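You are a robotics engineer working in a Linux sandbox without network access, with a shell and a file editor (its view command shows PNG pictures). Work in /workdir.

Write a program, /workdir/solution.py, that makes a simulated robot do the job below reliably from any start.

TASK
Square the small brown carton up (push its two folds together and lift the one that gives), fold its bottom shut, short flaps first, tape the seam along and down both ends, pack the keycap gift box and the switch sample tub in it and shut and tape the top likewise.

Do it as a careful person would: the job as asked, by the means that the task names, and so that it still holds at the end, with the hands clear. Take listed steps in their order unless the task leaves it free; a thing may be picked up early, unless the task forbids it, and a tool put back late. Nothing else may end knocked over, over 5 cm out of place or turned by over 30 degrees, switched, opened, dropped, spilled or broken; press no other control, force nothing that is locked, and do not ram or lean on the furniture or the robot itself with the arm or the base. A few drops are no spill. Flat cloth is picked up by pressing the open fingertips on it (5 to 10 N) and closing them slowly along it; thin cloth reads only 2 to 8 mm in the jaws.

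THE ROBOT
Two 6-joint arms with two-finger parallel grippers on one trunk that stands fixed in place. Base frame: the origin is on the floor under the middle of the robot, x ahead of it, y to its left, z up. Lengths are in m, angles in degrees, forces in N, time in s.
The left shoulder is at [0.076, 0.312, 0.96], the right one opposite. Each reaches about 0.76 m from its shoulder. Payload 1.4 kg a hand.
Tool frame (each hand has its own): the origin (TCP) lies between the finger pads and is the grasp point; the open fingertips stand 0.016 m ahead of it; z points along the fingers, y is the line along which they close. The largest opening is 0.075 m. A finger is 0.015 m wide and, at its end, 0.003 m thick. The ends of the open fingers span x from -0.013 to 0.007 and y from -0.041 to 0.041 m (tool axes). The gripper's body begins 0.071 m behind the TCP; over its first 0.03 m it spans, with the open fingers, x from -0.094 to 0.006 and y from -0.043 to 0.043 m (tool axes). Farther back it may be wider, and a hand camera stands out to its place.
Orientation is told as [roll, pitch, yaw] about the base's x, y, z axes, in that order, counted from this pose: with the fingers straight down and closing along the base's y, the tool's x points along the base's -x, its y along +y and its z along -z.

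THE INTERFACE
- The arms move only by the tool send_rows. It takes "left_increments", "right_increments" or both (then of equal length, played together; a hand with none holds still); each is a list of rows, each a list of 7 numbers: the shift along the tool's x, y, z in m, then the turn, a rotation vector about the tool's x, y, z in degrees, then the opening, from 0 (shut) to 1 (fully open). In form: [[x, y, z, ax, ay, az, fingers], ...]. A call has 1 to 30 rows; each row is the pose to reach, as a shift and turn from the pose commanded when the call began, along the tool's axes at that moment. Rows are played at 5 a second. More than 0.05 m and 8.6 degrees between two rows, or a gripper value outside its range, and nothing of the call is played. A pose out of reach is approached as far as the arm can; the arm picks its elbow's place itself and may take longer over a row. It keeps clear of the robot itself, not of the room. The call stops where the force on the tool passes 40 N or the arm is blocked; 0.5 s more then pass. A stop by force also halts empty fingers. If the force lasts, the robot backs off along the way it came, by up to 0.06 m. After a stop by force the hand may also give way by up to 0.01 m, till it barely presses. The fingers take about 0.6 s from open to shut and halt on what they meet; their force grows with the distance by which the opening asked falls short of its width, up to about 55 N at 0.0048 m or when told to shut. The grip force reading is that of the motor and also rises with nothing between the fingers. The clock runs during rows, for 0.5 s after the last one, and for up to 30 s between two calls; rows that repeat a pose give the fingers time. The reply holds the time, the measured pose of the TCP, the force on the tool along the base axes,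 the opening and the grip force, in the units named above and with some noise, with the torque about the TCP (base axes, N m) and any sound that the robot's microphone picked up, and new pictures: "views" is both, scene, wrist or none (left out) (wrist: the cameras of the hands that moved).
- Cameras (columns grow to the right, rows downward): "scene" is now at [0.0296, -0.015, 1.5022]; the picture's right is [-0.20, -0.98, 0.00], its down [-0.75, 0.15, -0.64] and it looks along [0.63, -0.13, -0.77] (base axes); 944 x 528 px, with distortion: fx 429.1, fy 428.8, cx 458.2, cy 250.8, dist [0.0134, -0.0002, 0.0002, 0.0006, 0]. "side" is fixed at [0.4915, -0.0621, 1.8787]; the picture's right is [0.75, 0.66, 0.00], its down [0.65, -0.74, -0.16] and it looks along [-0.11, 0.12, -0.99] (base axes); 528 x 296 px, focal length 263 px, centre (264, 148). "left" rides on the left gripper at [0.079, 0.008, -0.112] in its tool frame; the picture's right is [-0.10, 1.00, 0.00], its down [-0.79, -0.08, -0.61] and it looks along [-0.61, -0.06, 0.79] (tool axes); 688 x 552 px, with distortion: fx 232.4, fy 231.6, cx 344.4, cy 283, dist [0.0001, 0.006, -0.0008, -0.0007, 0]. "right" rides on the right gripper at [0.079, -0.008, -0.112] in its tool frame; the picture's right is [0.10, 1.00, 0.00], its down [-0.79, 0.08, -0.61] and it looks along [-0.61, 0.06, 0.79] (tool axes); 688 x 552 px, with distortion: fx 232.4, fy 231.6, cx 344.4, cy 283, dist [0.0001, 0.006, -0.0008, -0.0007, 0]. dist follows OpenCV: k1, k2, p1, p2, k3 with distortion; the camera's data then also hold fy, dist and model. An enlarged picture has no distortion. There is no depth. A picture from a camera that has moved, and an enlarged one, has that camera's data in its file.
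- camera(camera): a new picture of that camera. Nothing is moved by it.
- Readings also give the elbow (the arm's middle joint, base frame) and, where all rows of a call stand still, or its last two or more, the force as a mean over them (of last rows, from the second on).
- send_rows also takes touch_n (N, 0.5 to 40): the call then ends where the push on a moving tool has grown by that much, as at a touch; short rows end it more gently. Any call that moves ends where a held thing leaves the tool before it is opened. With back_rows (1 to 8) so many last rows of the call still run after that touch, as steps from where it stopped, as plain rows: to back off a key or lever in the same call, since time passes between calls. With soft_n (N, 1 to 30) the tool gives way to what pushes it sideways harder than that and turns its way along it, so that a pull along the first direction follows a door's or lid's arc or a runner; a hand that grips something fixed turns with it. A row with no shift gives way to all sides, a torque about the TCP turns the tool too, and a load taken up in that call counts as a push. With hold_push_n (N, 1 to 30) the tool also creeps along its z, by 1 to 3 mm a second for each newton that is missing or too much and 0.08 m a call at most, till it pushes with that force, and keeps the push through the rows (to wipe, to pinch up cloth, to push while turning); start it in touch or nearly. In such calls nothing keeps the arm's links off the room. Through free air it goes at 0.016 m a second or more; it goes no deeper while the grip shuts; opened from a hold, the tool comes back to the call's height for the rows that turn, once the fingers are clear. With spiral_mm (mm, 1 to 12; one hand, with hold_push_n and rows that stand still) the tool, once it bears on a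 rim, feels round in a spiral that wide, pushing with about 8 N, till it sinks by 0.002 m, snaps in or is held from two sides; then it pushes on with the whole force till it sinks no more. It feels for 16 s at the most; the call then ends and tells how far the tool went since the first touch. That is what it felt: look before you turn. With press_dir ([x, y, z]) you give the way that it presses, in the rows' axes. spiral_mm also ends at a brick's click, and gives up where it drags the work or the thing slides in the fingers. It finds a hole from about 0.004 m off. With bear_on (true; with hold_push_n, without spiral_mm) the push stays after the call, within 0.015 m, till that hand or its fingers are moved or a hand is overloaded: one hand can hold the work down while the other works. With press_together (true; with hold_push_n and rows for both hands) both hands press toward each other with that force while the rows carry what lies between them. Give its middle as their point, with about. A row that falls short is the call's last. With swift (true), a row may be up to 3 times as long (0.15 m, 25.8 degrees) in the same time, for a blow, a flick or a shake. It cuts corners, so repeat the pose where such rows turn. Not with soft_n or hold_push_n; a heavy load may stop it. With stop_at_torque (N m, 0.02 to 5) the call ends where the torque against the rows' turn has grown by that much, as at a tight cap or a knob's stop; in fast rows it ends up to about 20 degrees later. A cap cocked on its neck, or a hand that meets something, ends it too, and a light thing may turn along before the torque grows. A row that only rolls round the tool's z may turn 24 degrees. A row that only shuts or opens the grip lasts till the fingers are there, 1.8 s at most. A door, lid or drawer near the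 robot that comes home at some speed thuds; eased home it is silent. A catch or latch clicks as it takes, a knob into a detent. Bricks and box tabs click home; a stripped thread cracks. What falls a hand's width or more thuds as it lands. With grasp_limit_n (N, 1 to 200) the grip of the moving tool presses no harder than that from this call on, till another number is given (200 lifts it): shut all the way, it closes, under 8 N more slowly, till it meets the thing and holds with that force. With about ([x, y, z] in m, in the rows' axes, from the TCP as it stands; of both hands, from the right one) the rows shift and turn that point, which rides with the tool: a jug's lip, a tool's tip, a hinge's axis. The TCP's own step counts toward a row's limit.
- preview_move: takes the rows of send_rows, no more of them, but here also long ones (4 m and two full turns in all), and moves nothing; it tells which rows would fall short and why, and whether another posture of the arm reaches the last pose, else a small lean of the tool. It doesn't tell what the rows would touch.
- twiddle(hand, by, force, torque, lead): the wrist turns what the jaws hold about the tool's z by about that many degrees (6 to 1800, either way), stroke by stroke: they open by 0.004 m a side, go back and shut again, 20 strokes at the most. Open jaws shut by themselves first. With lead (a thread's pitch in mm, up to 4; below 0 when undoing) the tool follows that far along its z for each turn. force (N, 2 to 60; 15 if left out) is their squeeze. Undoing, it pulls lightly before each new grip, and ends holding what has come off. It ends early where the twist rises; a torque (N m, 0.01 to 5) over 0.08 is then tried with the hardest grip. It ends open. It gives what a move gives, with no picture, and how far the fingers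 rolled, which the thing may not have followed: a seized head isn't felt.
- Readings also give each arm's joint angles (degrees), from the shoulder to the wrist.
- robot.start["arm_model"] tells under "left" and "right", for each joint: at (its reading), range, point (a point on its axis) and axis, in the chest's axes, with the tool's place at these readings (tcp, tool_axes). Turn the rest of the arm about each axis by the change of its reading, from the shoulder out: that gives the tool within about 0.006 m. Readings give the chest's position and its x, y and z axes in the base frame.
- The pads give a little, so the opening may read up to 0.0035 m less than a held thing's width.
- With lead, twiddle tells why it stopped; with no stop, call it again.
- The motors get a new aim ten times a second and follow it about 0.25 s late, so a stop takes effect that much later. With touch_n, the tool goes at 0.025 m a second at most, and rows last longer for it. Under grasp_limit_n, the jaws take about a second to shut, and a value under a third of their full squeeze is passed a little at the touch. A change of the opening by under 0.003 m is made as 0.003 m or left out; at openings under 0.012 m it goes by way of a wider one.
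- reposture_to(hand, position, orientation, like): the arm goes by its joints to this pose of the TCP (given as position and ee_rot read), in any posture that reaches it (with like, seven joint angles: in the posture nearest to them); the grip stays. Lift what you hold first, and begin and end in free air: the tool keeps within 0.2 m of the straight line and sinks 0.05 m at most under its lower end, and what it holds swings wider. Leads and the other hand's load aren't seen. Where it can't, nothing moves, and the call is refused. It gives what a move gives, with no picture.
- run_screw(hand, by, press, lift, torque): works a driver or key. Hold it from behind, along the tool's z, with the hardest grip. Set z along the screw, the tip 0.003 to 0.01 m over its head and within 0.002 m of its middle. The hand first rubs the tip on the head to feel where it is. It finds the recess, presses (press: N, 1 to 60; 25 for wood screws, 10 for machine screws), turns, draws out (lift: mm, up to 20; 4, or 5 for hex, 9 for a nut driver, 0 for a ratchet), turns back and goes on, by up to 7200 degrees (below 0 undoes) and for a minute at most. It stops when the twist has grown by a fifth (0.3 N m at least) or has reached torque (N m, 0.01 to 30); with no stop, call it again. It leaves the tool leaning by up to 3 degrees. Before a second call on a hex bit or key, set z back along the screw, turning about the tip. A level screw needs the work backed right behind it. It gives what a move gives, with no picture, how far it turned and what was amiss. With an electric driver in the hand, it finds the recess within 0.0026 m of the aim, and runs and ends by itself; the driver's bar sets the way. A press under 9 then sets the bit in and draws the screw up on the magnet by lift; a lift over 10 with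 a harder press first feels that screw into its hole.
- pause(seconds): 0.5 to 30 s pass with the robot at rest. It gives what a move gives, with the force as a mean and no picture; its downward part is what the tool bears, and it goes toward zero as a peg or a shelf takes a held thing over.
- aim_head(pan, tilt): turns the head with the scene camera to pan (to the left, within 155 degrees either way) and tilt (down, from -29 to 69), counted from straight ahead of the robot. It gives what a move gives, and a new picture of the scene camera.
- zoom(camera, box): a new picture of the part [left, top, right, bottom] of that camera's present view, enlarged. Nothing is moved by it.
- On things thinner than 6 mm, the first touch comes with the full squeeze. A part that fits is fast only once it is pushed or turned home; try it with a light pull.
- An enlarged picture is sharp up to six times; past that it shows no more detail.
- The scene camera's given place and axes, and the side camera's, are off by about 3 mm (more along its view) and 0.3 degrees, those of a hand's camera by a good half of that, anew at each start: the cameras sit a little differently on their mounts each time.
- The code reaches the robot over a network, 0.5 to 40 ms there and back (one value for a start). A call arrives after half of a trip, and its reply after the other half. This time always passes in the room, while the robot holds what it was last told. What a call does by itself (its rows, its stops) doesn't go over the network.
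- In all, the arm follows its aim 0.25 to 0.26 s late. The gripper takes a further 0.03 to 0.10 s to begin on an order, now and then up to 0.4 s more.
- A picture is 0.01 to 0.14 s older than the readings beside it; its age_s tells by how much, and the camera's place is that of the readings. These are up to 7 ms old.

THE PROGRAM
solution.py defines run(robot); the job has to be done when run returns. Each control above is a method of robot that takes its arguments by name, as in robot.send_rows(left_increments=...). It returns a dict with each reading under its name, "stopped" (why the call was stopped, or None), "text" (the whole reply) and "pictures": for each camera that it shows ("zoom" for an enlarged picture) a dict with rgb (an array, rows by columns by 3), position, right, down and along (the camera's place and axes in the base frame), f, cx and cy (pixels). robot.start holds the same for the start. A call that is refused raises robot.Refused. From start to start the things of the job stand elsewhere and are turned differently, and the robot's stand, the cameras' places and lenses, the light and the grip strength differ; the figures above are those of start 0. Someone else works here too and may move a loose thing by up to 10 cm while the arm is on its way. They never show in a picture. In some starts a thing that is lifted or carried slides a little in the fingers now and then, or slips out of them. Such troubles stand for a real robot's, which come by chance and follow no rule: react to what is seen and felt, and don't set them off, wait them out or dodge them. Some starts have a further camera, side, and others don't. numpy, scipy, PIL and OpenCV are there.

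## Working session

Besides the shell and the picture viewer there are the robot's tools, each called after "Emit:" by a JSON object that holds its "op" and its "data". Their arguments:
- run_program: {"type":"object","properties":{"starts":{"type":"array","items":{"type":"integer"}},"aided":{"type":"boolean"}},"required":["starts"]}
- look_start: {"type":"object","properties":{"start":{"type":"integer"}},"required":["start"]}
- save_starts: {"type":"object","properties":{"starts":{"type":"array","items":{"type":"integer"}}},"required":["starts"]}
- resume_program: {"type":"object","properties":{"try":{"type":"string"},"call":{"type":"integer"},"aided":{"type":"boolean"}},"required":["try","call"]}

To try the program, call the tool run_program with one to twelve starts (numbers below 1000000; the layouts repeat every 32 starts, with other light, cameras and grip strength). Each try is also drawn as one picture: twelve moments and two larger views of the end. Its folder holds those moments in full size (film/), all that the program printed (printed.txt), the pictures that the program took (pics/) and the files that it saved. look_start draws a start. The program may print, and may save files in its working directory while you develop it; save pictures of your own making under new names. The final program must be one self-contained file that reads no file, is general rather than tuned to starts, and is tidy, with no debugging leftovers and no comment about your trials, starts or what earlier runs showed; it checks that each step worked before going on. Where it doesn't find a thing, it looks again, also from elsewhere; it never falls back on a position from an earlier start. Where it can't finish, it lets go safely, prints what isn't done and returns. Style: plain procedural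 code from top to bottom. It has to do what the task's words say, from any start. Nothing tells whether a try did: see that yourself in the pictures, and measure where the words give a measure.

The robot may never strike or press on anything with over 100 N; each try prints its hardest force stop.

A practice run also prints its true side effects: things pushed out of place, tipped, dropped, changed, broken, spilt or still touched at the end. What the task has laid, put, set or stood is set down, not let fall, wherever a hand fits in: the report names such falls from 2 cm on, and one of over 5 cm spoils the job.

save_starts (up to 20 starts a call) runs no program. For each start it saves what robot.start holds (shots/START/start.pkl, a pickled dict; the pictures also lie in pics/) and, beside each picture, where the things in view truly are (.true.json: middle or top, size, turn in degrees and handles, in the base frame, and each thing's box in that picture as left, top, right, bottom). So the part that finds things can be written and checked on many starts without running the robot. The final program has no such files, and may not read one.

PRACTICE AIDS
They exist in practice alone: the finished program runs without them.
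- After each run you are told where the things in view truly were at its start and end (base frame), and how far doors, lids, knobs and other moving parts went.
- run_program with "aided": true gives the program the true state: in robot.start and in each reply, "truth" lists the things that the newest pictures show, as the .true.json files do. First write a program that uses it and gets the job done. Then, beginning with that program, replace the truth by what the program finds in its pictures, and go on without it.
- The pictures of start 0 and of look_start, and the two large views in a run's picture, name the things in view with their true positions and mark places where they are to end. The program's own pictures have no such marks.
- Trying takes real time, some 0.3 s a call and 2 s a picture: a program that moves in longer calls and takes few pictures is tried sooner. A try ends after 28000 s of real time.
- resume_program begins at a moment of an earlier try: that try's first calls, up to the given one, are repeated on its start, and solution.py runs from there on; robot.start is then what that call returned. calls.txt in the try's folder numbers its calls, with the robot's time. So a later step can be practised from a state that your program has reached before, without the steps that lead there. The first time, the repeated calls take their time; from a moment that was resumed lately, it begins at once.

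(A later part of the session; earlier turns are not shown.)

```bash
cd /workdir; ls; ls src dev; cat src/a_base.py
```

```text
__pycache__
dev
pics
runs
shots
solution.py
src
start0
tmp
dev:
cal.py
cal2.py
crop.py
data.py
dry.py
dry1.py
e1.py
e10.py
e2.py
e3.py
e4.py
e5.py
e6.py
e7.py
e8.py
e9.py
geo.py
go.sh
lay.py
lib0.py
mk.sh
mont.py
off.py
res.py
s1.py
s2.py
s3.py
st1.py
st2.py
st2old.py
st2x.py
st3.py
st4.py
st5.py
st6.py
vis.py

src:
a_base.py
b_vision.py
"""Squares a flat carton up, tapes its bottom, packs two things in it and tapes its top.

Lengths are in m, angles in degrees, forces in N. All places are those that the scene camera
sees; each arm is first calibrated against that camera. A pose is (position, axes, opening).
"""
from types import SimpleNamespace

import cv2
import numpy as np
from scipy.spatial.transform import Rotation

HANDS = ('left', 'right')
SIDE = {'left': 1, 'right': -1}
UP = np.array([0., 0., 1.])
FINGERS_DOWN = np.diag([-1., 1., -1.])
TABLE = 0.74                    # height of the table top
FREE_DEPTH = 0.345              # from the table's edge to the leaflet stands

# The carton: half spacings of its walls, their height, the flaps' length, the board's thickness.
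HALF_LENGTH, HALF_WIDTH, HEIGHT, FLAP, BOARD = 0.1118, 0.0768, 0.101, 0.075, 0.0035
SIZE = {'gift box': (0.11, 0.052, 0.036), 'tub': (0.053, 0.053, 0.042), 'gun': (0.307, 0.125, 0.058)}

# The arms: joint ranges and joint stiffness (N m per degree).
LOW = np.array([-148., -88, 2, -88, 2, -118])
HIGH = np.array([173., 118, 175, 88, 178, 118])
STIFFNESS = np.array([4.5, 4, 4, 0.18, 0.19, 0.18])

S = SimpleNamespace()           # what is known of the robot and the table


class Trouble(Exception):
    """A step did not do what it should."""


def check(good, complaint):
    if not good:
        raise Trouble(complaint)


# ---------------------------------------------------------------- geometry

def vec(*values):
    return np.array(values, float)


def unit(v):
    return v / np.linalg.norm(v)


def sin(a):
    return np.sin(np.radians(a))


def cos(a):
    return np.cos(np.radians(a))


def rx(a):
    c, s = cos(a), sin(a)
    return np.array([[1, 0, 0], [0, c, -s], [0, s, c]])


def ry(a):
    c, s = cos(a), sin(a)
    return np.array([[c, 0, s], [0, 1, 0], [-s, 0, c]])


def rz(a):
    c, s = cos(a), sin(a)
    return np.array([[c, -s, 0], [s, c, 0], [0, 0, 1]])


def turn_by(rotvec):
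    return Rotation.from_rotvec(rotvec, degrees=True).as_matrix()


def turn_of(R):
    return Rotation.from_matrix(R).as_rotvec(degrees=True)


def rpy(roll, pitch, yaw):
    return rz(yaw) @ ry(pitch) @ rx(roll) @ FINGERS_DOWN


def heading(a):
    return vec(cos(a), sin(a), 0)


def bearing(v):
    return np.degrees(np.arctan2(v[1], v[0]))


def wrap(a, period=360):
    return (a + period / 2) % period - period / 2


def axes(z, x):
    """Axes with this z, and with x as near to the given one as may be."""
    z = unit(z)
    x = unit(x - z * (x @ z))
    return np.column_stack([x, np.cross(z, x), z])


def at(thing, z):
    return vec(thing.x, thing.y, z)


def changed(thing, **values):
    return SimpleNamespace(**{**vars(thing), **values})


# ---------------------------------------------------------------- the arms

def shoulder(hand):
    return vec(0.06, 0.3 * SIDE[hand], 0.96)


def drawn_pose(hand, q):
    """The tool's pose at these joint angles, for an arm that is just as drawn."""
    s = -SIDE[hand]
    upper, fore, pitch = 90 - q[1], 103.76 - q[1] - q[2], q[1] + q[2] + q[3] - 90
    wrist = vec(0.02 + 0.264 * cos(upper) + 0.2522 * cos(fore) + 0.074 * cos(pitch), 0,
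                0.264 * sin(upper) + 0.2522 * sin(fore) - 0.074 * sin(pitch))
    B = rz(s * q[0]) @ ry(pitch) @ rz(s * (90 - q[4]))
    R = axes(B[:, 0], B @ vec(0, sin(s * q[5]), -cos(s * q[5])))
    return shoulder(hand) + rz(s * q[0]) @ wrist + R @ vec(0.044, 0, 0.1664), R


def drawn_angles(hand, p, R):
    """The inverse of drawn_pose; a pose too far off gives an elbow angle below its range."""
    s = -SIDE[hand]
    wrist = p - R @ vec(0.044, 0, 0.1664) - shoulder(hand)
    Q = rz(bearing(wrist)).T @ R
    side = np.degrees(np.arcsin(np.clip(Q[1, 2], -1, 1)))
    pitch = wrap(bearing((Q[0, 2], -Q[2, 2])) - 65) + 65
    a, b = np.hypot(*wrist[:2]) - 0.074 * cos(pitch) - 0.02, wrist[2] + 0.074 * sin(pitch)
    d = np.clip(np.hypot(a, b), 0.02, 0.516)
    q1 = 90 - bearing((a, b)) - np.degrees(np.arccos((0.264**2 + d * d - 0.2522**2) / (0.528 * d)))
    q2 = 193.76 - np.degrees(np.arccos((0.264**2 + 0.2522**2 - d * d) / (0.528 * 0.2522)))
    q2 -= 1000 * max(0, np.hypot(a, b) - d)
    x = (ry(pitch) @ rz(side)).T @ Q[:, 0]
    return vec(s * bearing(wrist), q1, q2, pitch - q1 - q2 + 90, 90 - s * side, s * bearing((-x[2], x[1])))


def pose_at(hand, q):
    """The tool's true pose at these joint readings."""
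    p, R = drawn_pose(hand, q + S.error[hand][:6])
    return p + S.error[hand][6:], R


def angles(hand, pose):
    """The joint readings at which the tool truly has this pose."""
    return drawn_angles(hand, pose[0] - S.error[hand][6:], pose[1]) - S.error[hand][:6]


def margin(hand, *poses):
    """Least angle that the poses leave to a joint's end or to the stretched elbow."""
    q = np.array([angles(hand, pose) for pose in poses])
    return min((q - LOW).min(), (HIGH - q).min(), q[:, 2].min() - 20)


def jacobian(hand, q):
    """Shift (m) and turn (degrees) of the tool for one degree of each joint."""
    p, R = pose_at(hand, q)
    near = [pose_at(hand, q + 0.01 * step) for step in np.eye(6)]
    return 100 * np.column_stack([np.r_[p1 - p, turn_of(R1 @ R.T)] for p1, R1 in near])


def loaded(hand, pose, *loads):
    """What to command so that the soft arm stands at the pose while it exerts (force, point) loads."""
    q = angles(hand, pose)
    wrench = sum(np.r_[np.degrees(force), np.cross(point - pose[0], force)] for force, point in loads)
    return (*pose_at(hand, q + jacobian(hand, q).T @ wrench / STIFFNESS), pose[2])


def fingertips(hand, tip, R, force=np.zeros(3), opening=0):
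    """The pose that has the fingertips at tip, pushing with this force."""
    return loaded(hand, (tip - 0.016 * R[:, 2], R, opening), (force, tip))


def leaned(hand, tip, R, spare=12):
    """R, leant away from the shoulder by as little as brings the fingertips well within reach."""
    axis = unit(np.cross(tip - shoulder(hand), UP))

    def reaches(lean):
        Q = turn_by(lean * axis) @ R
        q = angles(hand, (tip - 0.016 * Q[:, 2], Q))
        return q[2] > 20 + spare and q[3] < HIGH[3] - spare / 2

    if reaches(0):
        return R
    least, most = 0, 60
    for _ in range(9):
        lean = (least + most) / 2
        least, most = (least, lean) if reaches(lean) else (lean, most)
    return turn_by(most * axis) @ R


def shifted(pose, by=0, back=0, opening=None):
    """The pose moved by a vector and drawn back along the fingers."""
    return pose[0] + by - back * pose[1][:, 2], pose[1], pose[2] if opening is None else opening


def reading(hand):
    return np.array(S.reply[hand + '_position']), rpy(*S.reply[hand + '_ee_rot'])


def tool(hand):
    return pose_at(hand, drawn_angles(hand, *reading(hand)))


def tip_of(hand):
    p, R = tool(hand)
    return p + 0.016 * R[:, 2]


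def jaws(hand):
    return S.reply[hand + '_opening']


# ---------------------------------------------------------------- moving

def call(control, **arguments):
    try:
        reply = getattr(S.robot, control)(**arguments)
    except S.robot.Refused as refusal:
        raise Trouble(f'{control} was refused: {refusal}')
    if 'left_position' in reply:
        S.reply = reply
    S.heard += reply['text']
    return reply


def aim_of(hand):
    """The pose last commanded."""
    return (*pose_at(hand, drawn_angles(hand, *S.sent[hand])), S.opening[hand])


def send(rows, **options):
    """Plays rows of poses, as many for each hand."""
    for hand in rows:
        check(margin(hand, *rows[hand]) > -1, f'the {hand} hand cannot reach')
    for first in range(0, len(next(iter(rows.values()))), 30):
        increments = {}
        for hand in rows:
            p0, R0 = S.sent[hand]
            increments[hand + '_increments'] = []
            for pose in rows[hand][first:first + 30]:
                S.sent[hand] = p, R = drawn_pose(hand, angles(hand, pose))
                S.opening[hand] = pose[2]
                row = np.r_[R0.T @ (p - p0), turn_of(R0.T @ R), np.clip(pose[2], 0, 1)]
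                increments[hand + '_increments'].append(row.tolist())
        reply = call('send_rows', **increments, **options)
        short = [hand for hand in rows if reply['stopped'] or hand + ' hand out of reach' in reply['text']]
        for hand in short:
            S.sent[hand] = reading(hand)
        check(not short, f"a move fell short ({reply['stopped'] or 'out of reach'})")


def move(ways, step=0.03, turn=7, **options):
    """Moves one hand or both, in step, along straight lines through their lists of poses."""
    rows = {hand: [] for hand in ways}
    for goals in zip(*ways.values()):
        legs = [((rows[hand] or [aim_of(hand)])[-1], goal) for hand, goal in zip(ways, goals)]
        count = 1 + int(max(max(np.linalg.norm(b[0] - a[0]) / step,
                                np.linalg.norm(turn_of(b[1] @ a[1].T)) / turn) for a, b in legs))
        for hand, (a, b) in zip(ways, legs):
            rows[hand] += [(a[0] + k * (b[0] - a[0]), turn_by(k * turn_of(b[1] @ a[1].T)) @ a[1],
                            a[2] + k * (b[2] - a[2])) for k in np.arange(1, count + 1) / count]
    send(rows, **options)


def set_jaws(hand, opening, **options):
    send({hand: [shifted(aim_of(hand), opening=opening)]}, **options)


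def balls(hand, pose):
    """Balls (x, y, z, radius) that stand for the hand, what it holds and the arm."""
    p, R, opening = pose
    half = 0.0375 * opening
    own = [(-0.044, 0, -0.125, 0.036), (0.085, 0, -0.118, 0.02), (0.055, 0, -0.125, 0.01), (0.025, 0, -0.132, 0.01)]
    for s in (-1, 1):
        own += [(-0.003, s * (half + 0.0015), 0.014, 0.002)] + [(x, s * 0.035, -0.086, 0.018) for x in (-0.008, -0.044, -0.08)]
        own += [(x, s * min(0.043, half + 0.003 + 0.02 * k), 0.016 - 0.087 * k, 0)
                for k in (0.3, 0.6, 1) for x in (0.006, -0.013 - 0.081 * k)]
    own = np.array(own + S.load[hand])
    q = angles(hand, pose)
    fore, pitch = 103.76 - q[1] - q[2], q[1] + q[2] + q[3] - 90
    elbow = vec(0.02 + 0.264 * sin(q[1]), 0, 0.264 * cos(q[1]))
    wrist = elbow + 0.2522 * vec(cos(fore), 0, sin(fore))
    bend = elbow + 0.06 * vec(cos(fore + 76), 0, sin(fore + 76))
    arm = [(*(wrist + ry(pitch) @ vec(0.074, 0, z)), 0.041) for z in (0, 0.05)] + [(*elbow, 0.055)]
    arm += [(*(bend + k * (wrist - bend)), 0.043) for k in np.linspace(0, 1, 7)]
    arm = np.array(arm + [(*(k * elbow), 0.042) for k in (0.5, 0.67, 0.83)])
    return np.vstack([np.c_[p + own[:, :3] @ R.T, own[:, 3]],
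                      np.c_[shoulder(hand) + arm[:, :3] @ rz(-SIDE[hand] * q[0]).T, arm[:, 3]]])


def gap_between(a, b):
    return (np.linalg.norm(a[:, None, :3] - b[None, :, :3], axis=2) - a[:, None, 3] - b[None, :, 3]).min()


def gap_to_block(a, middle, yaw, half):
    d = abs((a[:, :3] - middle) @ rz(yaw)) - half
    return (np.linalg.norm(np.maximum(d, 0), axis=1) + np.minimum(d.max(axis=1), 0) - a[:, 3]).min()


def block_of(name):
    """A block (middle, yaw, half size) round one of the things on the table."""
    thing = S.things[name]
    if name != 'carton':
        return at(thing, TABLE + SIZE[name][2] / 2), thing.yaw, np.array(SIZE[name]) / 2
    corners = np.vstack(carton_faces(thing)) @ rz(thing.yaw)
    return rz(thing.yaw) @ (corners.max(axis=0) + corners.min(axis=0)) / 2, thing.yaw, np.ptp(corners, axis=0) / 2


def blocks(but=()):
    """The table, the leaflet stands, the robot's plate and post, and the loose things."""
    fixed = [(vec(S.edge + 0.5, 0, 0.7), 0, vec(0.5, 2, 0.04)),
             (vec(S.edge + 0.47, 0, 0.87), 0, vec(0.09, 2, 0.135)), (vec(S.edge + 0.45, 0, 0.75), 0, vec(0.105, 2, 0.01)),
             (vec(0, 0, 0.85), 0, vec(0.155, 0.41, 0.043)), (vec(-0.042, 0, 1.3), 0, vec(0.032, 0.032, 0.4))]
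    return fixed + [block_of(name) for name in S.things if name not in but]


def other(hand):
    return HANDS[hand == 'left']


def travel(hand, goal, but=()):
    """Takes the hand to the goal by its joints, clear of the room and of the other arm."""
    check(margin(hand, goal) > 0, f'the {hand} hand cannot reach')
    start, obstacles, other_arm = aim_of(hand), blocks(but), balls(other(hand), aim_of(other(hand)))
    ends = [angles(hand, start), angles(hand, goal)]

    def clearance(pose):
        a = balls(hand, (*pose[:2], max(start[2], goal[2])))
        return min(gap_between(a, other_arm) - 0.02, *(gap_to_block(a, *block) for block in obstacles))

    tight = [(pose[0], clearance(pose) - 0.003) for pose in (start, goal)]

    def free(q0, q1):
        poses = (pose_at(hand, q) for q in np.linspace(q0, q1, int(abs(q1 - q0).max() / 4) + 2)[1:])
        return all(clearance(pose) > min(0.03, *(gap + 0.15 * np.linalg.norm(pose[0] - p) for p, gap in tight))
                   for pose in poses)

    way = ends if free(*ends) else None
    trees, chance = [[ends[0]], [ends[1]]], np.random.default_rng(0)
    for i in range(400):
        if way is not None:
            break
        k = i % 2
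        q = ends[k] + (0.3 + 0.01 * i) * (vec(0, -18, 4, 0, 0, 0) + chance.normal(size=6) * vec(10, 12, 15, 15, 12, 8))
        q = np.clip(q, np.maximum(LOW + 6, [-90, -90, 26, -90, 0, -180]), HIGH - 6)
        if free(ends[k], q):
            trees[k].append(q)
            way = next(([ends[k], q, far, ends[1 - k]][::1 - 2 * k] for far in trees[1 - k][:8] if free(q, far)), None)
    check(way is not None, f'there is no free way for the {hand} hand')
    rows = []
    for q0, q1 in zip(way, way[1:]):
        pace = max(np.linalg.norm((jacobian(hand, q) @ (q1 - q0) / vec(*[0.04] * 3, *[7.5] * 3)).reshape(2, 3), axis=1).max()
                   for q in np.linspace(q0, q1, 5))
        rows += [pose_at(hand, q) for q in np.linspace(q0, q1, int(pace) + 2)[1:]]
    send({hand: [(*pose, np.interp(i, [-1, min(2, len(rows) - 1)], [start[2], goal[2]])) for i, pose in enumerate(rows)]})
    if not S.load[hand] and np.linalg.norm(tool(hand)[0] - goal[0]) > 0.006:
        S.sent[hand] = reading(hand)
        move({hand: [goal]}, step=0.01)


def park(*hands):
    """Takes the hands out of the scene camera's way."""
    for hand in hands:
        goal = vec(0.17, 0.58 * SIDE[hand], 1.03), rpy(0, -10, 65 * SIDE[hand]), S.opening[hand]
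        if np.linalg.norm(aim_of(hand)[0] - goal[0]) > 0.03:
            travel(hand, goal)
```

```bash
cd /workdir; cat src/b_vision.py
```

```text
# ---------------------------------------------------------------- models of the things

FLAPS = ('far', 'left', 'near', 'right')
ROLLER, ROLL = vec(0.142, -0.050, 0), vec(0.036, 0.009, 0)      # in the gun's axes, from its middle

# Tints, log(red / green) and log(green / blue), counted from the table's, and their spread.
TINTS = {'wood': (0, 0, 0.07), 'card': (0.015, 0.05, 0.1),
         'green': (-0.26, -0.03, 0.09), 'white': (-0.16, -0.2, 0.07), 'teal': (-0.95, -0.2, 0.3)}


def carton_frame(carton):
    """Middle and axes of the carton: x across it, y along it, z toward the flaps being worked on."""
    if carton.lying:
        return at(carton, TABLE + BOARD + 0.075 * sin(carton.shear)), rz(carton.yaw) @ ry(-90)
    return at(carton, TABLE + (0.053 if carton.sealed else 0.1265)), rz(carton.yaw)


def hinge(carton, flap):
    """The middle of a flap's crease and the way toward the carton's inside."""
    middle, M = carton_frame(carton)
    across, s = vec(sin(carton.shear), -cos(carton.shear), 0), 1 if flap in ('far', 'left') else -1
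    if flap in ('far', 'near'):
        return middle + M @ (s * HALF_WIDTH * across + HEIGHT / 2 * UP), -s * M[:, 0]
    return middle + M @ vec(0, s * HALF_LENGTH, HEIGHT / 2 - 0.004), -s * M @ np.cross(UP, across)


def carton_faces(carton):
    """Inner and outer faces of the four walls and the eight flaps."""
    middle, M = carton_frame(carton)
    a, b = 0.075 * vec(sin(carton.shear), -cos(carton.shear), 0), vec(0, 0.11, 0)
    panels = []
    for flap, centre, along in zip(FLAPS, (a, b, -a, -b), (b, -a, -b, a)):
        out = unit(vec(along[1], -along[0], 0))
        centre, crease = centre + BOARD / 2 * out, HEIGHT / 2 - 0.004 * (flap in ('left', 'right'))
        panels.append((centre - crease * UP, along, 2 * crease * UP, out))
        for up, angle in ((UP, getattr(carton, flap)), (-UP, 90 * carton.sealed)):
            c, s = cos(angle), sin(angle)
            panels.append((centre + crease * up, along - 0.0025 * unit(along), 0.076 * (c * up - s * out), c * out + s * up))
    foot, along, rise, out = np.array(panels).transpose(1, 0, 2)
    quads = np.stack([foot - along, foot + along, foot + along + rise, foot - along + rise], axis=1)
    return middle + np.concatenate([quads + s * BOARD / 2 * out[:, None] for s in (1, -1)]) @ M.T


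def disc(middle, radius):
    return [middle + radius * heading(a) for a in np.arange(0, 360, 22.5)]


def model(name, thing):
    """The thing's faces (an array of flat polygons) and the tint that they should show."""
    if name == 'carton':
        return carton_faces(thing), 'card'
    corners = np.array([[-1, -1, 0], [1, -1, 0], [1, 1, 0], [-1, 1, 0]])
    if name == 'gift box':
        foot = corners * SIZE[name] / 2
        top = foot + SIZE[name][2] * UP
        faces, tint = [top] + [[foot[i - 1], foot[i], top[i], top[i - 1]] for i in range(4)], 'green'
    elif name == 'tub':
        faces, tint = [disc(SIZE[name][2] * UP, SIZE[name][0] / 2)], 'white'
    else:
        grip = vec(-0.0895, -0.0155, 0.046) + corners * vec(0.0635, 0.01, 0)
        handle = np.vstack([np.linspace(grip[i - 1], grip[i], 4, endpoint=False) for i in range(4)])
        faces, tint = [handle, disc(ROLL + 0.055 * UP, 0.0375), disc(ROLLER + 0.057 * UP, 0.012)], 'teal'
    return at(thing, TABLE) + np.array(faces) @ rz(thing.yaw).T, tint


# ---------------------------------------------------------------- seeing

def project(picture, points):
    d = points - picture['position']
    depth = np.maximum(d @ picture['along'], 0.01)
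    x, y = np.clip(d @ picture['right'] / depth, -4, 4), np.clip(d @ picture['down'] / depth, -4, 4)
    if picture.get('dist') is not None:
        k1, k2, p1, p2, k3 = picture['dist']
        r2 = x * x + y * y
        gain = 1 + r2 * (k1 + r2 * (k2 + r2 * k3))
        x, y = x * gain + 2 * p1 * x * y + p2 * (r2 + 2 * x * x), y * gain + p1 * (r2 + 2 * y * y) + 2 * p2 * x * y
    return np.stack([picture['cx'] + picture['f'] * x, picture['cy'] + picture.get('fy', picture['f']) * y], axis=-1)


def colours(picture, blur):
    """Brightness and the two tints, as logarithms."""
    red, green, blue = cv2.split(np.log(cv2.GaussianBlur(picture['rgb'].astype(np.float32), (0, 0), blur) + 4))
    return np.dstack([green, red - green, green - blue])


def lookup(image, uv):
    """Row and column of the pixels at uv; what is outside falls on the border."""
    return np.clip(uv[..., 1] + 0.5, 0, image.shape[0] - 1).astype(int), np.clip(uv[..., 0] + 0.5, 0, image.shape[1] - 1).astype(int)


def ground(xs, ys):
    return np.stack(np.meshgrid(xs, ys, [TABLE], indexing='ij'), axis=-1)[:, :, 0]


def studied(picture):
    """Adds to a picture the distance to the next edge of each of 12 directions, and its tints."""
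    image = colours(picture, 1.0) * np.float32([1, 2, 2])
    gx, gy = (cv2.Sobel(image, cv2.CV_32F, *d, scale=1 / 8) for d in ((1, 0), (0, 1)))
    c2, s2 = (gx * gx - gy * gy).sum(axis=2), 2 * (gx * gy).sum(axis=2)
    strength, normal = np.hypot(c2, s2)**0.5, np.arctan2(s2, c2) / 2
    low = max(0.006, 2 * np.median(strength))
    edges = cv2.Canny(*(np.int16(4000 * strength * f(normal)) for f in (np.cos, np.sin)), 4000 * low, 8000 * low, L2gradient=True)
    way = np.degrees(normal) + 90
    distance = [cv2.distanceTransform(np.uint8((edges == 0) | (abs(wrap(way - 15 * k, 180)) > 16)), cv2.DIST_L2, 3) for k in range(12)]
    distance = np.dstack(distance)
    tint = colours(picture, 2.0)[..., 1:]
    for image, outside in ((distance, 99), (tint, np.nan)):
        image[[0, -1]] = image[:, [0, -1]] = outside
    wood = tint[lookup(tint, project(picture, ground(np.arange(0.38, 0.58, 0.01), np.arange(-0.5, 0.4, 0.01))))]
    wood = wood[(wood > 0.06).all(axis=2)]
    return {**picture, 'distance': distance, 'tint': np.nan_to_num(tint - np.median(wood, axis=0), nan=9)}


def likeness(picture, tint):
    """From -1 to 1: how well each pixel matches a tint."""
    if tint not in picture:
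        d = picture['tint'] - np.float32(TINTS[tint][:2])
        picture[tint] = 2 * np.exp(-(d * d).sum(axis=2) / TINTS[tint][2]**2 / 2) - 1
    return picture[tint]


def samples(picture, faces):
    """Visible points of the faces' edges (with direction and length) and insides (with area), in pixels."""
    eye, middle = picture['position'], faces.mean(axis=1)
    k = (np.arange(32 // faces.shape[1]) + 0.5)[:, None] / (32 // faces.shape[1])
    rim = faces[:, :, None] + k * (np.roll(faces, -1, axis=1) - faces)[:, :, None]
    points = np.stack([middle[:, None, None] + part * (rim - middle[:, None, None]) for part in (1, 0.5, 0.87)])
    corner = project(picture, faces)
    side = np.roll(corner, -1, axis=1) - corner
    spoke = corner - corner.mean(axis=1, keepdims=True)
    area = abs(spoke[..., 0] * side[..., 1] - spoke[..., 1] * side[..., 0]) / 4
    way = np.round(np.degrees(np.arctan2(side[..., 1], side[..., 0])) / 15).astype(int) % 12
    rays = (points - eye).reshape(-1, 3)
    normal = np.cross(faces[:, 0] - middle, faces[:, 1] - middle)
    behind = abs(rays @ normal.T) > 1.001 * abs(((middle - eye) * normal).sum(axis=1))
    turn = (rays @ np.cross(faces - eye, np.roll(faces, -1, axis=1) - eye).transpose(1, 2, 0)) > 0
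    seen = ~(behind & (turn.all(axis=0) | ~turn.any(axis=0))).any(axis=1).reshape(points.shape[:-1])
    length, way, area = (np.repeat(v[..., None], len(k), axis=2) for v in (np.linalg.norm(side, axis=2) / len(k), way, area / len(k)))
    return ((points[0][seen[0]], way[seen[0]], length[seen[0]]),
            (points[1:][seen[1:]], np.stack([area, area])[seen[1:]]))


def agreement(picture, name, thing, reach, shifts=np.zeros((1, 3))):
    """For each shift of the thing: a score, and the shares of its edges and faces that the picture shows."""
    faces, tint = model(name, thing)
    (rim, way, length), (inside, area) = samples(picture, faces)
    distance = picture['distance'][(*lookup(picture['rgb'], project(picture, rim + shifts[:, None])), way)]
    edges = 1 / (1 + (distance / reach)**2) @ length
    colour = likeness(picture, tint)[lookup(picture['rgb'], project(picture, inside + shifts[:, None]))] @ area
    score = edges - 0.3 * length.sum() + 1.5 * colour / np.sqrt(area.sum())
    return score, edges / length.sum(), (1 + colour / area.sum()) / 2


def refined(picture, name, thing, free, reaches):
    """Climbs to the best values of the thing's free measures."""
    pixel = np.linalg.norm(at(thing, TABLE) - picture['position']) / picture['f']
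    lever = {'x': 1, 'y': 1, 'yaw': np.radians(SIZE.get(name, (0.25,))[0] / 2)}
    for reach in reaches:
        best = agreement(picture, name, thing, reach)[0][0]
        for _ in range(6):
            before = best
            for key in free:
                step = 0.4 * reach * pixel / lever.get(key, np.radians(FLAP))
                for s in (step, -step):
                    trial = changed(thing, **{key: getattr(thing, key) + s})
                    score = agreement(picture, name, trial, reach)[0][0]
                    if score > best:
                        thing, best = trial, score
                        break
            if best == before:
                break
    score, edges, colour = (v[0] for v in agreement(picture, name, thing, 2))
    return changed(thing, score=score, edges=edges, colour=colour)


def fit(picture, name, guess, window, turn, spans={}):
    """The thing's best pose within a window (x, y) and a turn of the guess; spans has its other measures' ranges."""
    pixel = np.linalg.norm(at(guess, TABLE) - picture['position']) / picture['f']
    pitch = 0.01 if name == 'carton' else 0.006
    shifts = ground(*(np.arange(-(w // pitch), w // pitch + 1) * pitch for w in window)).reshape(-1, 3) * vec(1, 1, 0)
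    trials = []
    for yaw in guess.yaw + np.linspace(-turn, turn, 1 + 2 * int(turn / (8 if name == 'gift box' else 4))):
        scores = agreement(picture, name, changed(guess, yaw=yaw), 0.7 * pitch / pixel, shifts)[0]
        x, y, _ = at(guess, 0) + shifts[scores.argmax()]
        trials.append(changed(guess, x=x, y=y, yaw=yaw, score=scores.max()))
    pose = ('x', 'y') + ('yaw',) * (turn > 0)
    trials = [refined(picture, name, trial, pose, (5, 3)) for trial in sorted(trials, key=lambda t: -t.score)[:3]]
    thing = max(trials, key=lambda t: t.score)
    for reach in (4, 2):
        for key, (low, high) in spans.items():
            trials = [changed(thing, **{key: value}) for value in np.arange(low, high, reach)]
            thing = max(trials + [thing], key=lambda t: agreement(picture, name, t, reach)[0][0])
        thing = refined(picture, name, thing, pose + tuple(spans), (reach, reach / 2))
    return thing


def table_edge(picture):
    """How far ahead the table begins: a long double line with wood behind it."""
    xs = np.arange(0.2, 0.5, 0.001)
    lines = ground(xs, np.arange(-0.45, 0.3, 0.01))
    ends = project(picture, lines[len(xs) // 2, [0, -1]])
    way = round(bearing(ends[1] - ends[0]) / 15) % 12

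    def along(image, by):
        return image[lookup(image, project(picture, lines + by))].mean(axis=1)

    near, wood = 1 / (1 + (picture['distance'][..., way] / 2.5)**2), likeness(picture, 'wood')
    score = along(near, 0) + along(near, -0.028 * UP) + (along(wood, vec(0.015, 0, 0)) - along(wood, vec(-0.035, 0, 0))) / 2
    check(score.max() > 0.8, "the table's edge is not to be seen")
    return xs[score.argmax()]


def scene_picture(point, half):
    """An enlarged picture of the scene camera that reaches so far to either side of the point."""
    height, width = S.head['rgb'].shape[:2]
    dx = min(width / 2, half * S.head['f'] / np.linalg.norm(point - S.head['position']))
    span = vec(dx, dx * height / width)
    middle = np.clip(project(S.head, point), span, vec(width, height) - span)
    return call('zoom', camera='scene', box=np.r_[middle - span, middle + span].tolist())['pictures']['zoom']


def wrist_picture(hand):
    return {**call('camera', camera=hand)['pictures'][hand], 'reading': reading(hand)}


def corrected(hand, picture):
    """A wrist camera's picture with the camera where it truly was."""
    p0, R0 = picture['reading']
    p, R = pose_at(hand, drawn_angles(hand, p0, R0))
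    turned = {key: R @ R0.T @ picture[key] for key in ('right', 'down', 'along')}
    return {**picture, **turned, 'position': p + R @ R0.T @ (picture['position'] - p0), 'tool': p}


# ---------------------------------------------------------------- calibrating the arms

def past_fingers(u, v):
    """Whether these pixels of a wrist camera show the room rather than the hand."""
    return (v < 235) | (abs(u - 344) > np.interp(v, [235, 350, 440, 470], [100, 215, 200, 140]))


def from_above(picture, points):
    """The picture laid onto a grid of points, and where it has something to show."""
    u, v = np.float32(project(picture, points)).transpose(2, 0, 1)
    height, width = picture['rgb'].shape[:2]
    rays = points - picture['position']
    shown = (u > 2) & (u < width - 3) & (v > 2) & (v < height - 3) & (-rays[..., 2] > 0.3 * np.linalg.norm(rays, axis=2))
    if 'reading' in picture:
        shown &= past_fingers(u, v)
    return cv2.remap(picture['colours'], u, v, cv2.INTER_LINEAR) * np.float32([1, 3, 2]), shown


def detail(image, shown):
    """The image's detail of a few pixels' size, with its contrast evened out."""
    weight = np.float32(shown)

    def blur(a, size):
        return cv2.GaussianBlur(a * weight[..., None], (0, 0), size).reshape(a.shape) / (cv2.GaussianBlur(weight, (0, 0), size) + 1e-4)[..., None]

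    band = blur(image, 1.6) - blur(image, 5)
    return band / np.sqrt(blur((band * band).sum(axis=2, keepdims=True), 7) + 0.0004)


def mismatch(hand, view, points, seen, shown):
    """Normal equations for the arm's error from one wrist picture, and how well it matches the scene camera's."""
    view = corrected(hand, view)
    image, both = from_above(view, points)
    both &= shown
    a, b = detail(seen, both), detail(image, both)
    use = cv2.erode(np.uint8(both), np.ones((5, 5), np.uint8)) > 0
    use[1::2] = False
    slope = np.stack(np.gradient(a + b, axis=(0, 1)), axis=3)[use] / (2 * (points[1, 0, 0] - points[0, 0, 0]))
    twist = np.c_[jacobian(hand, drawn_angles(hand, *view['reading'])), np.eye(6)[:, :3]]
    rays = (points[use] - view['position'])[:, None]
    moved = twist[:3].T + np.cross(np.radians(twist[3:].T), (points[use] - view['tool'])[:, None])
    weight = 1 / (1 + cv2.GaussianBlur(((a - b)**2).sum(axis=2), (0, 0), 4)[use, None] / 0.3)
    J = (weight[..., None] * slope @ (moved - rays * moved[..., 2:] / rays[..., 2:])[..., :2].transpose(0, 2, 1)).reshape(-1, 9)
    a, b = a[use], b[use]
    return J.T @ J, J.T @ (weight * (b - a)).ravel(), (a * b).sum() / np.sqrt((a * a).sum() * (b * b).sum() + 1e-9)


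def solve_error(hand, views, scene):
    """Finds the arm's joint offsets and shift that lay the wrist pictures on the scene camera's; gives the match."""
    carton = S.things['carton']
    prior = 3 / vec(0.7, 0.7, 0.7, 2.5, 2.5, 4, 0.012, 0.012, 0.012)**2
    for pitch in (0.012, 0.008, 0.005, 0.003, 0.002, 0.0013):
        points = ground(np.arange(S.edge - 0.04, S.edge + FREE_DEPTH, pitch), carton.y + np.arange(-0.3, 0.36, pitch))
        x, y, _ = ((points - at(carton, 0)) @ rz(carton.yaw)).transpose(2, 0, 1)
        on_carton = (abs(x) < 0.127) & (abs(y) < 0.186)
        points[..., 2] += on_carton * np.interp(y, [0.035, 0.185], [0.0125, 0.007])
        seen, shown = from_above(scene, points)
        shown &= on_carton | (points[..., 0] > S.edge + 0.004)
        for _ in range(8):
            H, g, match = map(np.array, zip(*(mismatch(hand, view, points, seen, shown) for view in views)))
            step = np.linalg.solve(H.sum(axis=0) + np.diag(prior), g.sum(axis=0) - prior * S.error[hand])
            S.error[hand] = S.error[hand] + step
            if abs(step[:6]).max() < 25 * pitch:
                break
    return np.median(match)
```

```bash
cd /workdir; cat dev/st1.py dev/st2.py
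```

```text
def theta():
    for n in ('left','right','back'):
        w=thing(f'small brown carton {n} wall')
        if w: return 180-w['now'] if n=='back' else w['now']
def onarc(A,ex,th,s,out):
    c,n=np.cos(np.radians(th)),np.sin(np.radians(th)); return A+(0.22+s*c+out*n)*ex+(0.0035+s*n-out*c)*UP,n*ex-c*UP
def crack(cc,yaw):
    Y=rz(yaw+90); ex=Y@V(0,-1,0); A=V(cc[0],cc[1],TABLE)-0.11*ex
    RL=Y@rpy(-33,0,0); RR=Y@rpy(16,0,0); l=A-0.007*ex; r=A+0.39*ex
    L=lambda p,F=(0,0,0): tipload('left',p,RL,F); R=lambda p,F=(0,0,0): tipload('right',p,RR,F)
    both(jchain('left',[L(l+0.06*UP)]),jchain('right',[R(r+0.07*UP)]))
    both(chain('left',[L(l+0.015*UP)]),chain('right',[R(r+0.015*UP)]))
    both(chain('left',[L(l,-6*UP)],0.005),chain('right',[R(r,-1.5*UP)],0.005))
    zr=tipof('right')[2]-TABLE; r=r+(zr+0.0055)*UP; r1=r-0.026*ex; A=A-0.004*ex
    both(chain('left',[L(l,-12*UP+5*ex)],0.005),chain('right',[R(r),R(r1,-3*ex)],0.004))
    move('right',*R(r1+0.012*UP,-6*ex),step=0.005)
    both(chain('left',[L(l,-16*UP+15*ex)],0.005,2),chain('right',[R(r1+0.012*UP,-17*ex),R(r1+0.03*UP-0.003*ex,-17*ex)],0.005))
    PL=[];PR=[]
    for th in np.arange(14,31,2):
        f=np.interp(th,[13,24],[17,8]); PR.append(R(onarc(A,ex,th,0.15,0)[0]+zr*UP,-f*ex)); PL.append(L(l,-(8+0.4*f)*UP+0.9*f*ex))
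    both(PL,PR); tshow('30',A,ex); look()
    if theta()<10 and 'Fake' not in str(type(S.robot)): raise RuntimeError('did not give')
    PR=[R(onarc(A,ex,th,0.15,0)[0]+zr*UP,-np.interp(th,[30,55],[8,4])*ex) for th in np.arange(33,58,3)]
    play({'right':PR}); tshow('57',A,ex); look()
    PR=[R(onarc(A,ex,th,0.15,0)[0]+zr*UP+np.interp(th,[10,30],[0.03,0])*ex,-2*ex) for th in np.arange(52,7,-4)]
    play({'right':PR}); look('rest')
    return A,Y
def fork(A,Y,th,up=0.0,back=0.0,N=0.0,tau=15):
    ex=Y@V(0,-1,0); p=np.interp(th,[15,80],[3,20]); t=np.radians(tau); a=np.radians(max(th,90-tau)); g=0.075
    R=Y@rx(tau)@ry(-p)@R0; C=onarc(A,ex,th,0.15,0)[0]+0.0035*UP+0.003*np.sin(a)*ex
    low=C-(g*np.sin(t)-up)*(UP+ex/np.tan(a))+back*ex
    return tipload('right',low-g/2*(np.cos(t)*ex-np.sin(t)*UP),R,-np.interp(th,[15,45,70,110,130],[7,6,2,1.5,0])*ex*(back==0)-N*UP,1)
def fup(th): return np.interp(th,[17,40,60,95],[0.002,0.006,0.006,0.001])
def fN(th): return np.interp(th,[95,110,130],[0,4,3])
def erect(A,Y,th0,shift=0.12,top=140):
    ex=Y@V(0,-1,0); RL=Y@rpy(-36,0,0)
    PL=[];PR=[]
    for th in np.linspace(th0,110,40):
        a=A+shift*np.interp(th,[25,75],[0,1])*ex; f=np.interp(th,[15,45,70],[7,6,2])
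        PR.append(fork(a,Y,th,fup(th),N=fN(th)))
        RL=Y@rpy(-np.interp(th,[70,105],[36,52]),0,0); PL.append(tipload('left',a+0.002*UP,RL,f*ex))
    p,R,o=fork(A,Y,th0,0.002,back=0.015)
    both(chain('left',[tipload('left',A-0.005*ex+0.002*UP,Y@rpy(-36,0,0))],0.01),chain('right',[(S.cmd['right'][0]+0.07*UP,R,0),(p+0.05*UP,R,1),(p,R,1)],0.015)); A=a
    both(chain('left',PL[:1],0.004),chain('right',PR[:1],0.004)); tshow('sq',A,ex); look()
    both(PL[:20],PR[:20]); tshow('mid',A,ex); look()
    both(PL[20:],PR[20:]); tshow('110',A,ex); look()
    play({'left':chain('left',[tipload('left',A-0.05*ex+0.02*UP,RL),tipload('left',A-0.16*ex+0.10*UP,Y@rpy(-38,0,0))])}); look('left away')
    bend(A,Y,112,top)
    return A
def bend(A,Y,th0,top,hold=0):
    ex=Y@V(0,-1,0); P=[fork(A,Y,th,0,N=fN(th)) for th in np.arange(th0,top+0.1,2)]
    play({'right':P+P[-1:]*hold}); tshow('top',A,ex); look()
    play({'right':[fork(A,Y,th,np.interp(th,[90,115],[0.008,0])) for th in np.arange(top-2,64,-3)]}); look('rest')
def overbend(A,Y,th0,top,hold=0):
    play({'right':chain('right',[fork(A,Y,th0,0.008,back=0.01),fork(A,Y,th0,0,N=7)],0.005)}); bend(A,Y,th0,top,hold)
def lying():
    t=thing('small brown carton'); Y=rz(t['yaw']+90); return V(*t['centre'][:2],TABLE)-0.11*Y@V(0,-1,0),Y
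def pin(h,P,yaw,gap=0.0,F=0.0,W=0.0,dz=0.0):
    """shut fingertips on an end wall, at the axis through P"""
    sg=-1 if h=='left' else 1; Y=rz(yaw); inw=Y@V(0,sg,0); tip=P-(0.113+gap)*inw+sg*dz/2*UP
    p=np.clip((np.hypot(*(tip-SH[h])[:2])-0.25)*120+(tip[2]-0.82)*150,0,45)
    R=Y@ry(-p)@rz(-sg*12)@rx(sg*50)@R0
    return tipload(h,tip-0.007*R[:,0],R,F*inw+W*UP,0)
def hang(P0,y0,P1,y1,top,F=8,dz=0.0,wait=3):
    pl=lambda f,step=0.03,**k:play({h:chain(h,f(h),step) for h in HANDS},**k)
    play({h:jchain(h,[pin(h,P0+0.1*UP,y0,0.05)]) for h in HANDS})
    pl(lambda h:[pin(h,P0,y0,0.025,dz=dz),pin(h,P0,y0,0.008,dz=dz)],0.02)
    pl(lambda h:[pin(h,P0,y0,F=F,dz=dz)],0.005); look('held'); [show('held',h) for h in HANDS]
    H=lambda h,P,y:pin(h,P,y,F=F,W=0.45,dz=dz); hi=V(*P1[:2],top)
    for k,z in ((0.3,0.6),(0.6,0.9),(1,1)):
        P=P0+(hi-P0)*V(k,k,z); pl(lambda h:[H(h,P,y0+(y1-y0)*k)],0.006 if k>0.5 else 0.012); look(f'up {P}')
    for i in range(wait): call('pause',seconds=0.8); look('wait')
    pl(lambda h:[H(h,P1-0.003*UP,y1)],0.005); look('down'); [show('down',h) for h in HANDS]
    pl(lambda h:[pin(h,P1,y1,0.012)],0.006); pl(lambda h:[pin(h,P1+0.08*UP,y1,0.05)]); look('free')
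def onflap(K,M,b,beta,sg,o=0.0,deep=0.04,back=0.0):
    """jaws on the long flap whose crease is at K; M: the carton's axes; b: how far the flap is bent outward"""
    Fm=M@ry(b); z=Fm@V(0,-np.sin(np.radians(beta)),-np.cos(np.radians(beta)))
    return (K+deep*Fm[:,2]-back*z,frame(z,sg*np.cross(Fm[:,0],z)),o)
def standup(K0,y0,c1,y1,tall=0.176,bend=18):
    K1=c1+rz(y1)@V(0.075,0,tall); M0=rz(y0)@ry(-90); M1=rz(y1)
    def plan(h,sg,beta,b0):
        g=lambda back,dz:onflap(K0+dz*UP,M0,b0,beta,sg,0.8,back=back)
        A=[g(0.08,0.02),g(0.06,-0.008),g(0,0.002)]; B=[]
        for k in np.linspace(0,1,9):
            M=rz(y0+(y1-y0)*k)@ry(np.interp(k,[0,1],[-90+b0,0])); K=K0+(K1-K0)*k-0.03*np.sin(np.pi*k)*V(1,0,0)
            low=min((M@V(x,0,z))[2] for x in (0,-0.15) for z in (-tall,0.075))
            B.append(onflap(V(K[0],K[1],TABLE+0.025-low),M,0,beta,sg))
        C=[onflap(K1-0.002*UP,M1,0,beta,sg),onflap(K1-0.002*UP,M1,bend,beta,sg),onflap(K1,M1,3,beta,sg,0.8),onflap(K1,M1,3,beta,sg,0.8,back=0.075)]
        return A,B,C
    opts=[(h,sg,beta,b0) for h in HANDS for sg in (-1,1) for beta in (-40,-30,-20,0,20,30,40) for b0 in (10,18,26)]
    score=lambda o:min(12,min(aik(o[0],*w[:2])[1] for part in plan(*o) for w in part))-0.05*(abs(o[2])+o[3])
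    o=max(opts,key=score); h=o[0]; A,B,C=plan(*o); print(o,score(o))
    travel(h,*A[0]); play({h:chain(h,A[1:],0.02)}); look('at')
    move(h,o=0,grasp_limit_n=20); show('grip',h); look('grip')
    play({h:chain(h,B,0.02)}); look('over')
    play({h:chain(h,C[:1],0.008)}); look('down'); show('down',h)
    play({h:chain(h,C[1:2],0.008,4)}); look('bent'); show('down',h)
    play({h:chain(h,[(*C[1][:2],0.5)]+C[2:])}); look('free')
```

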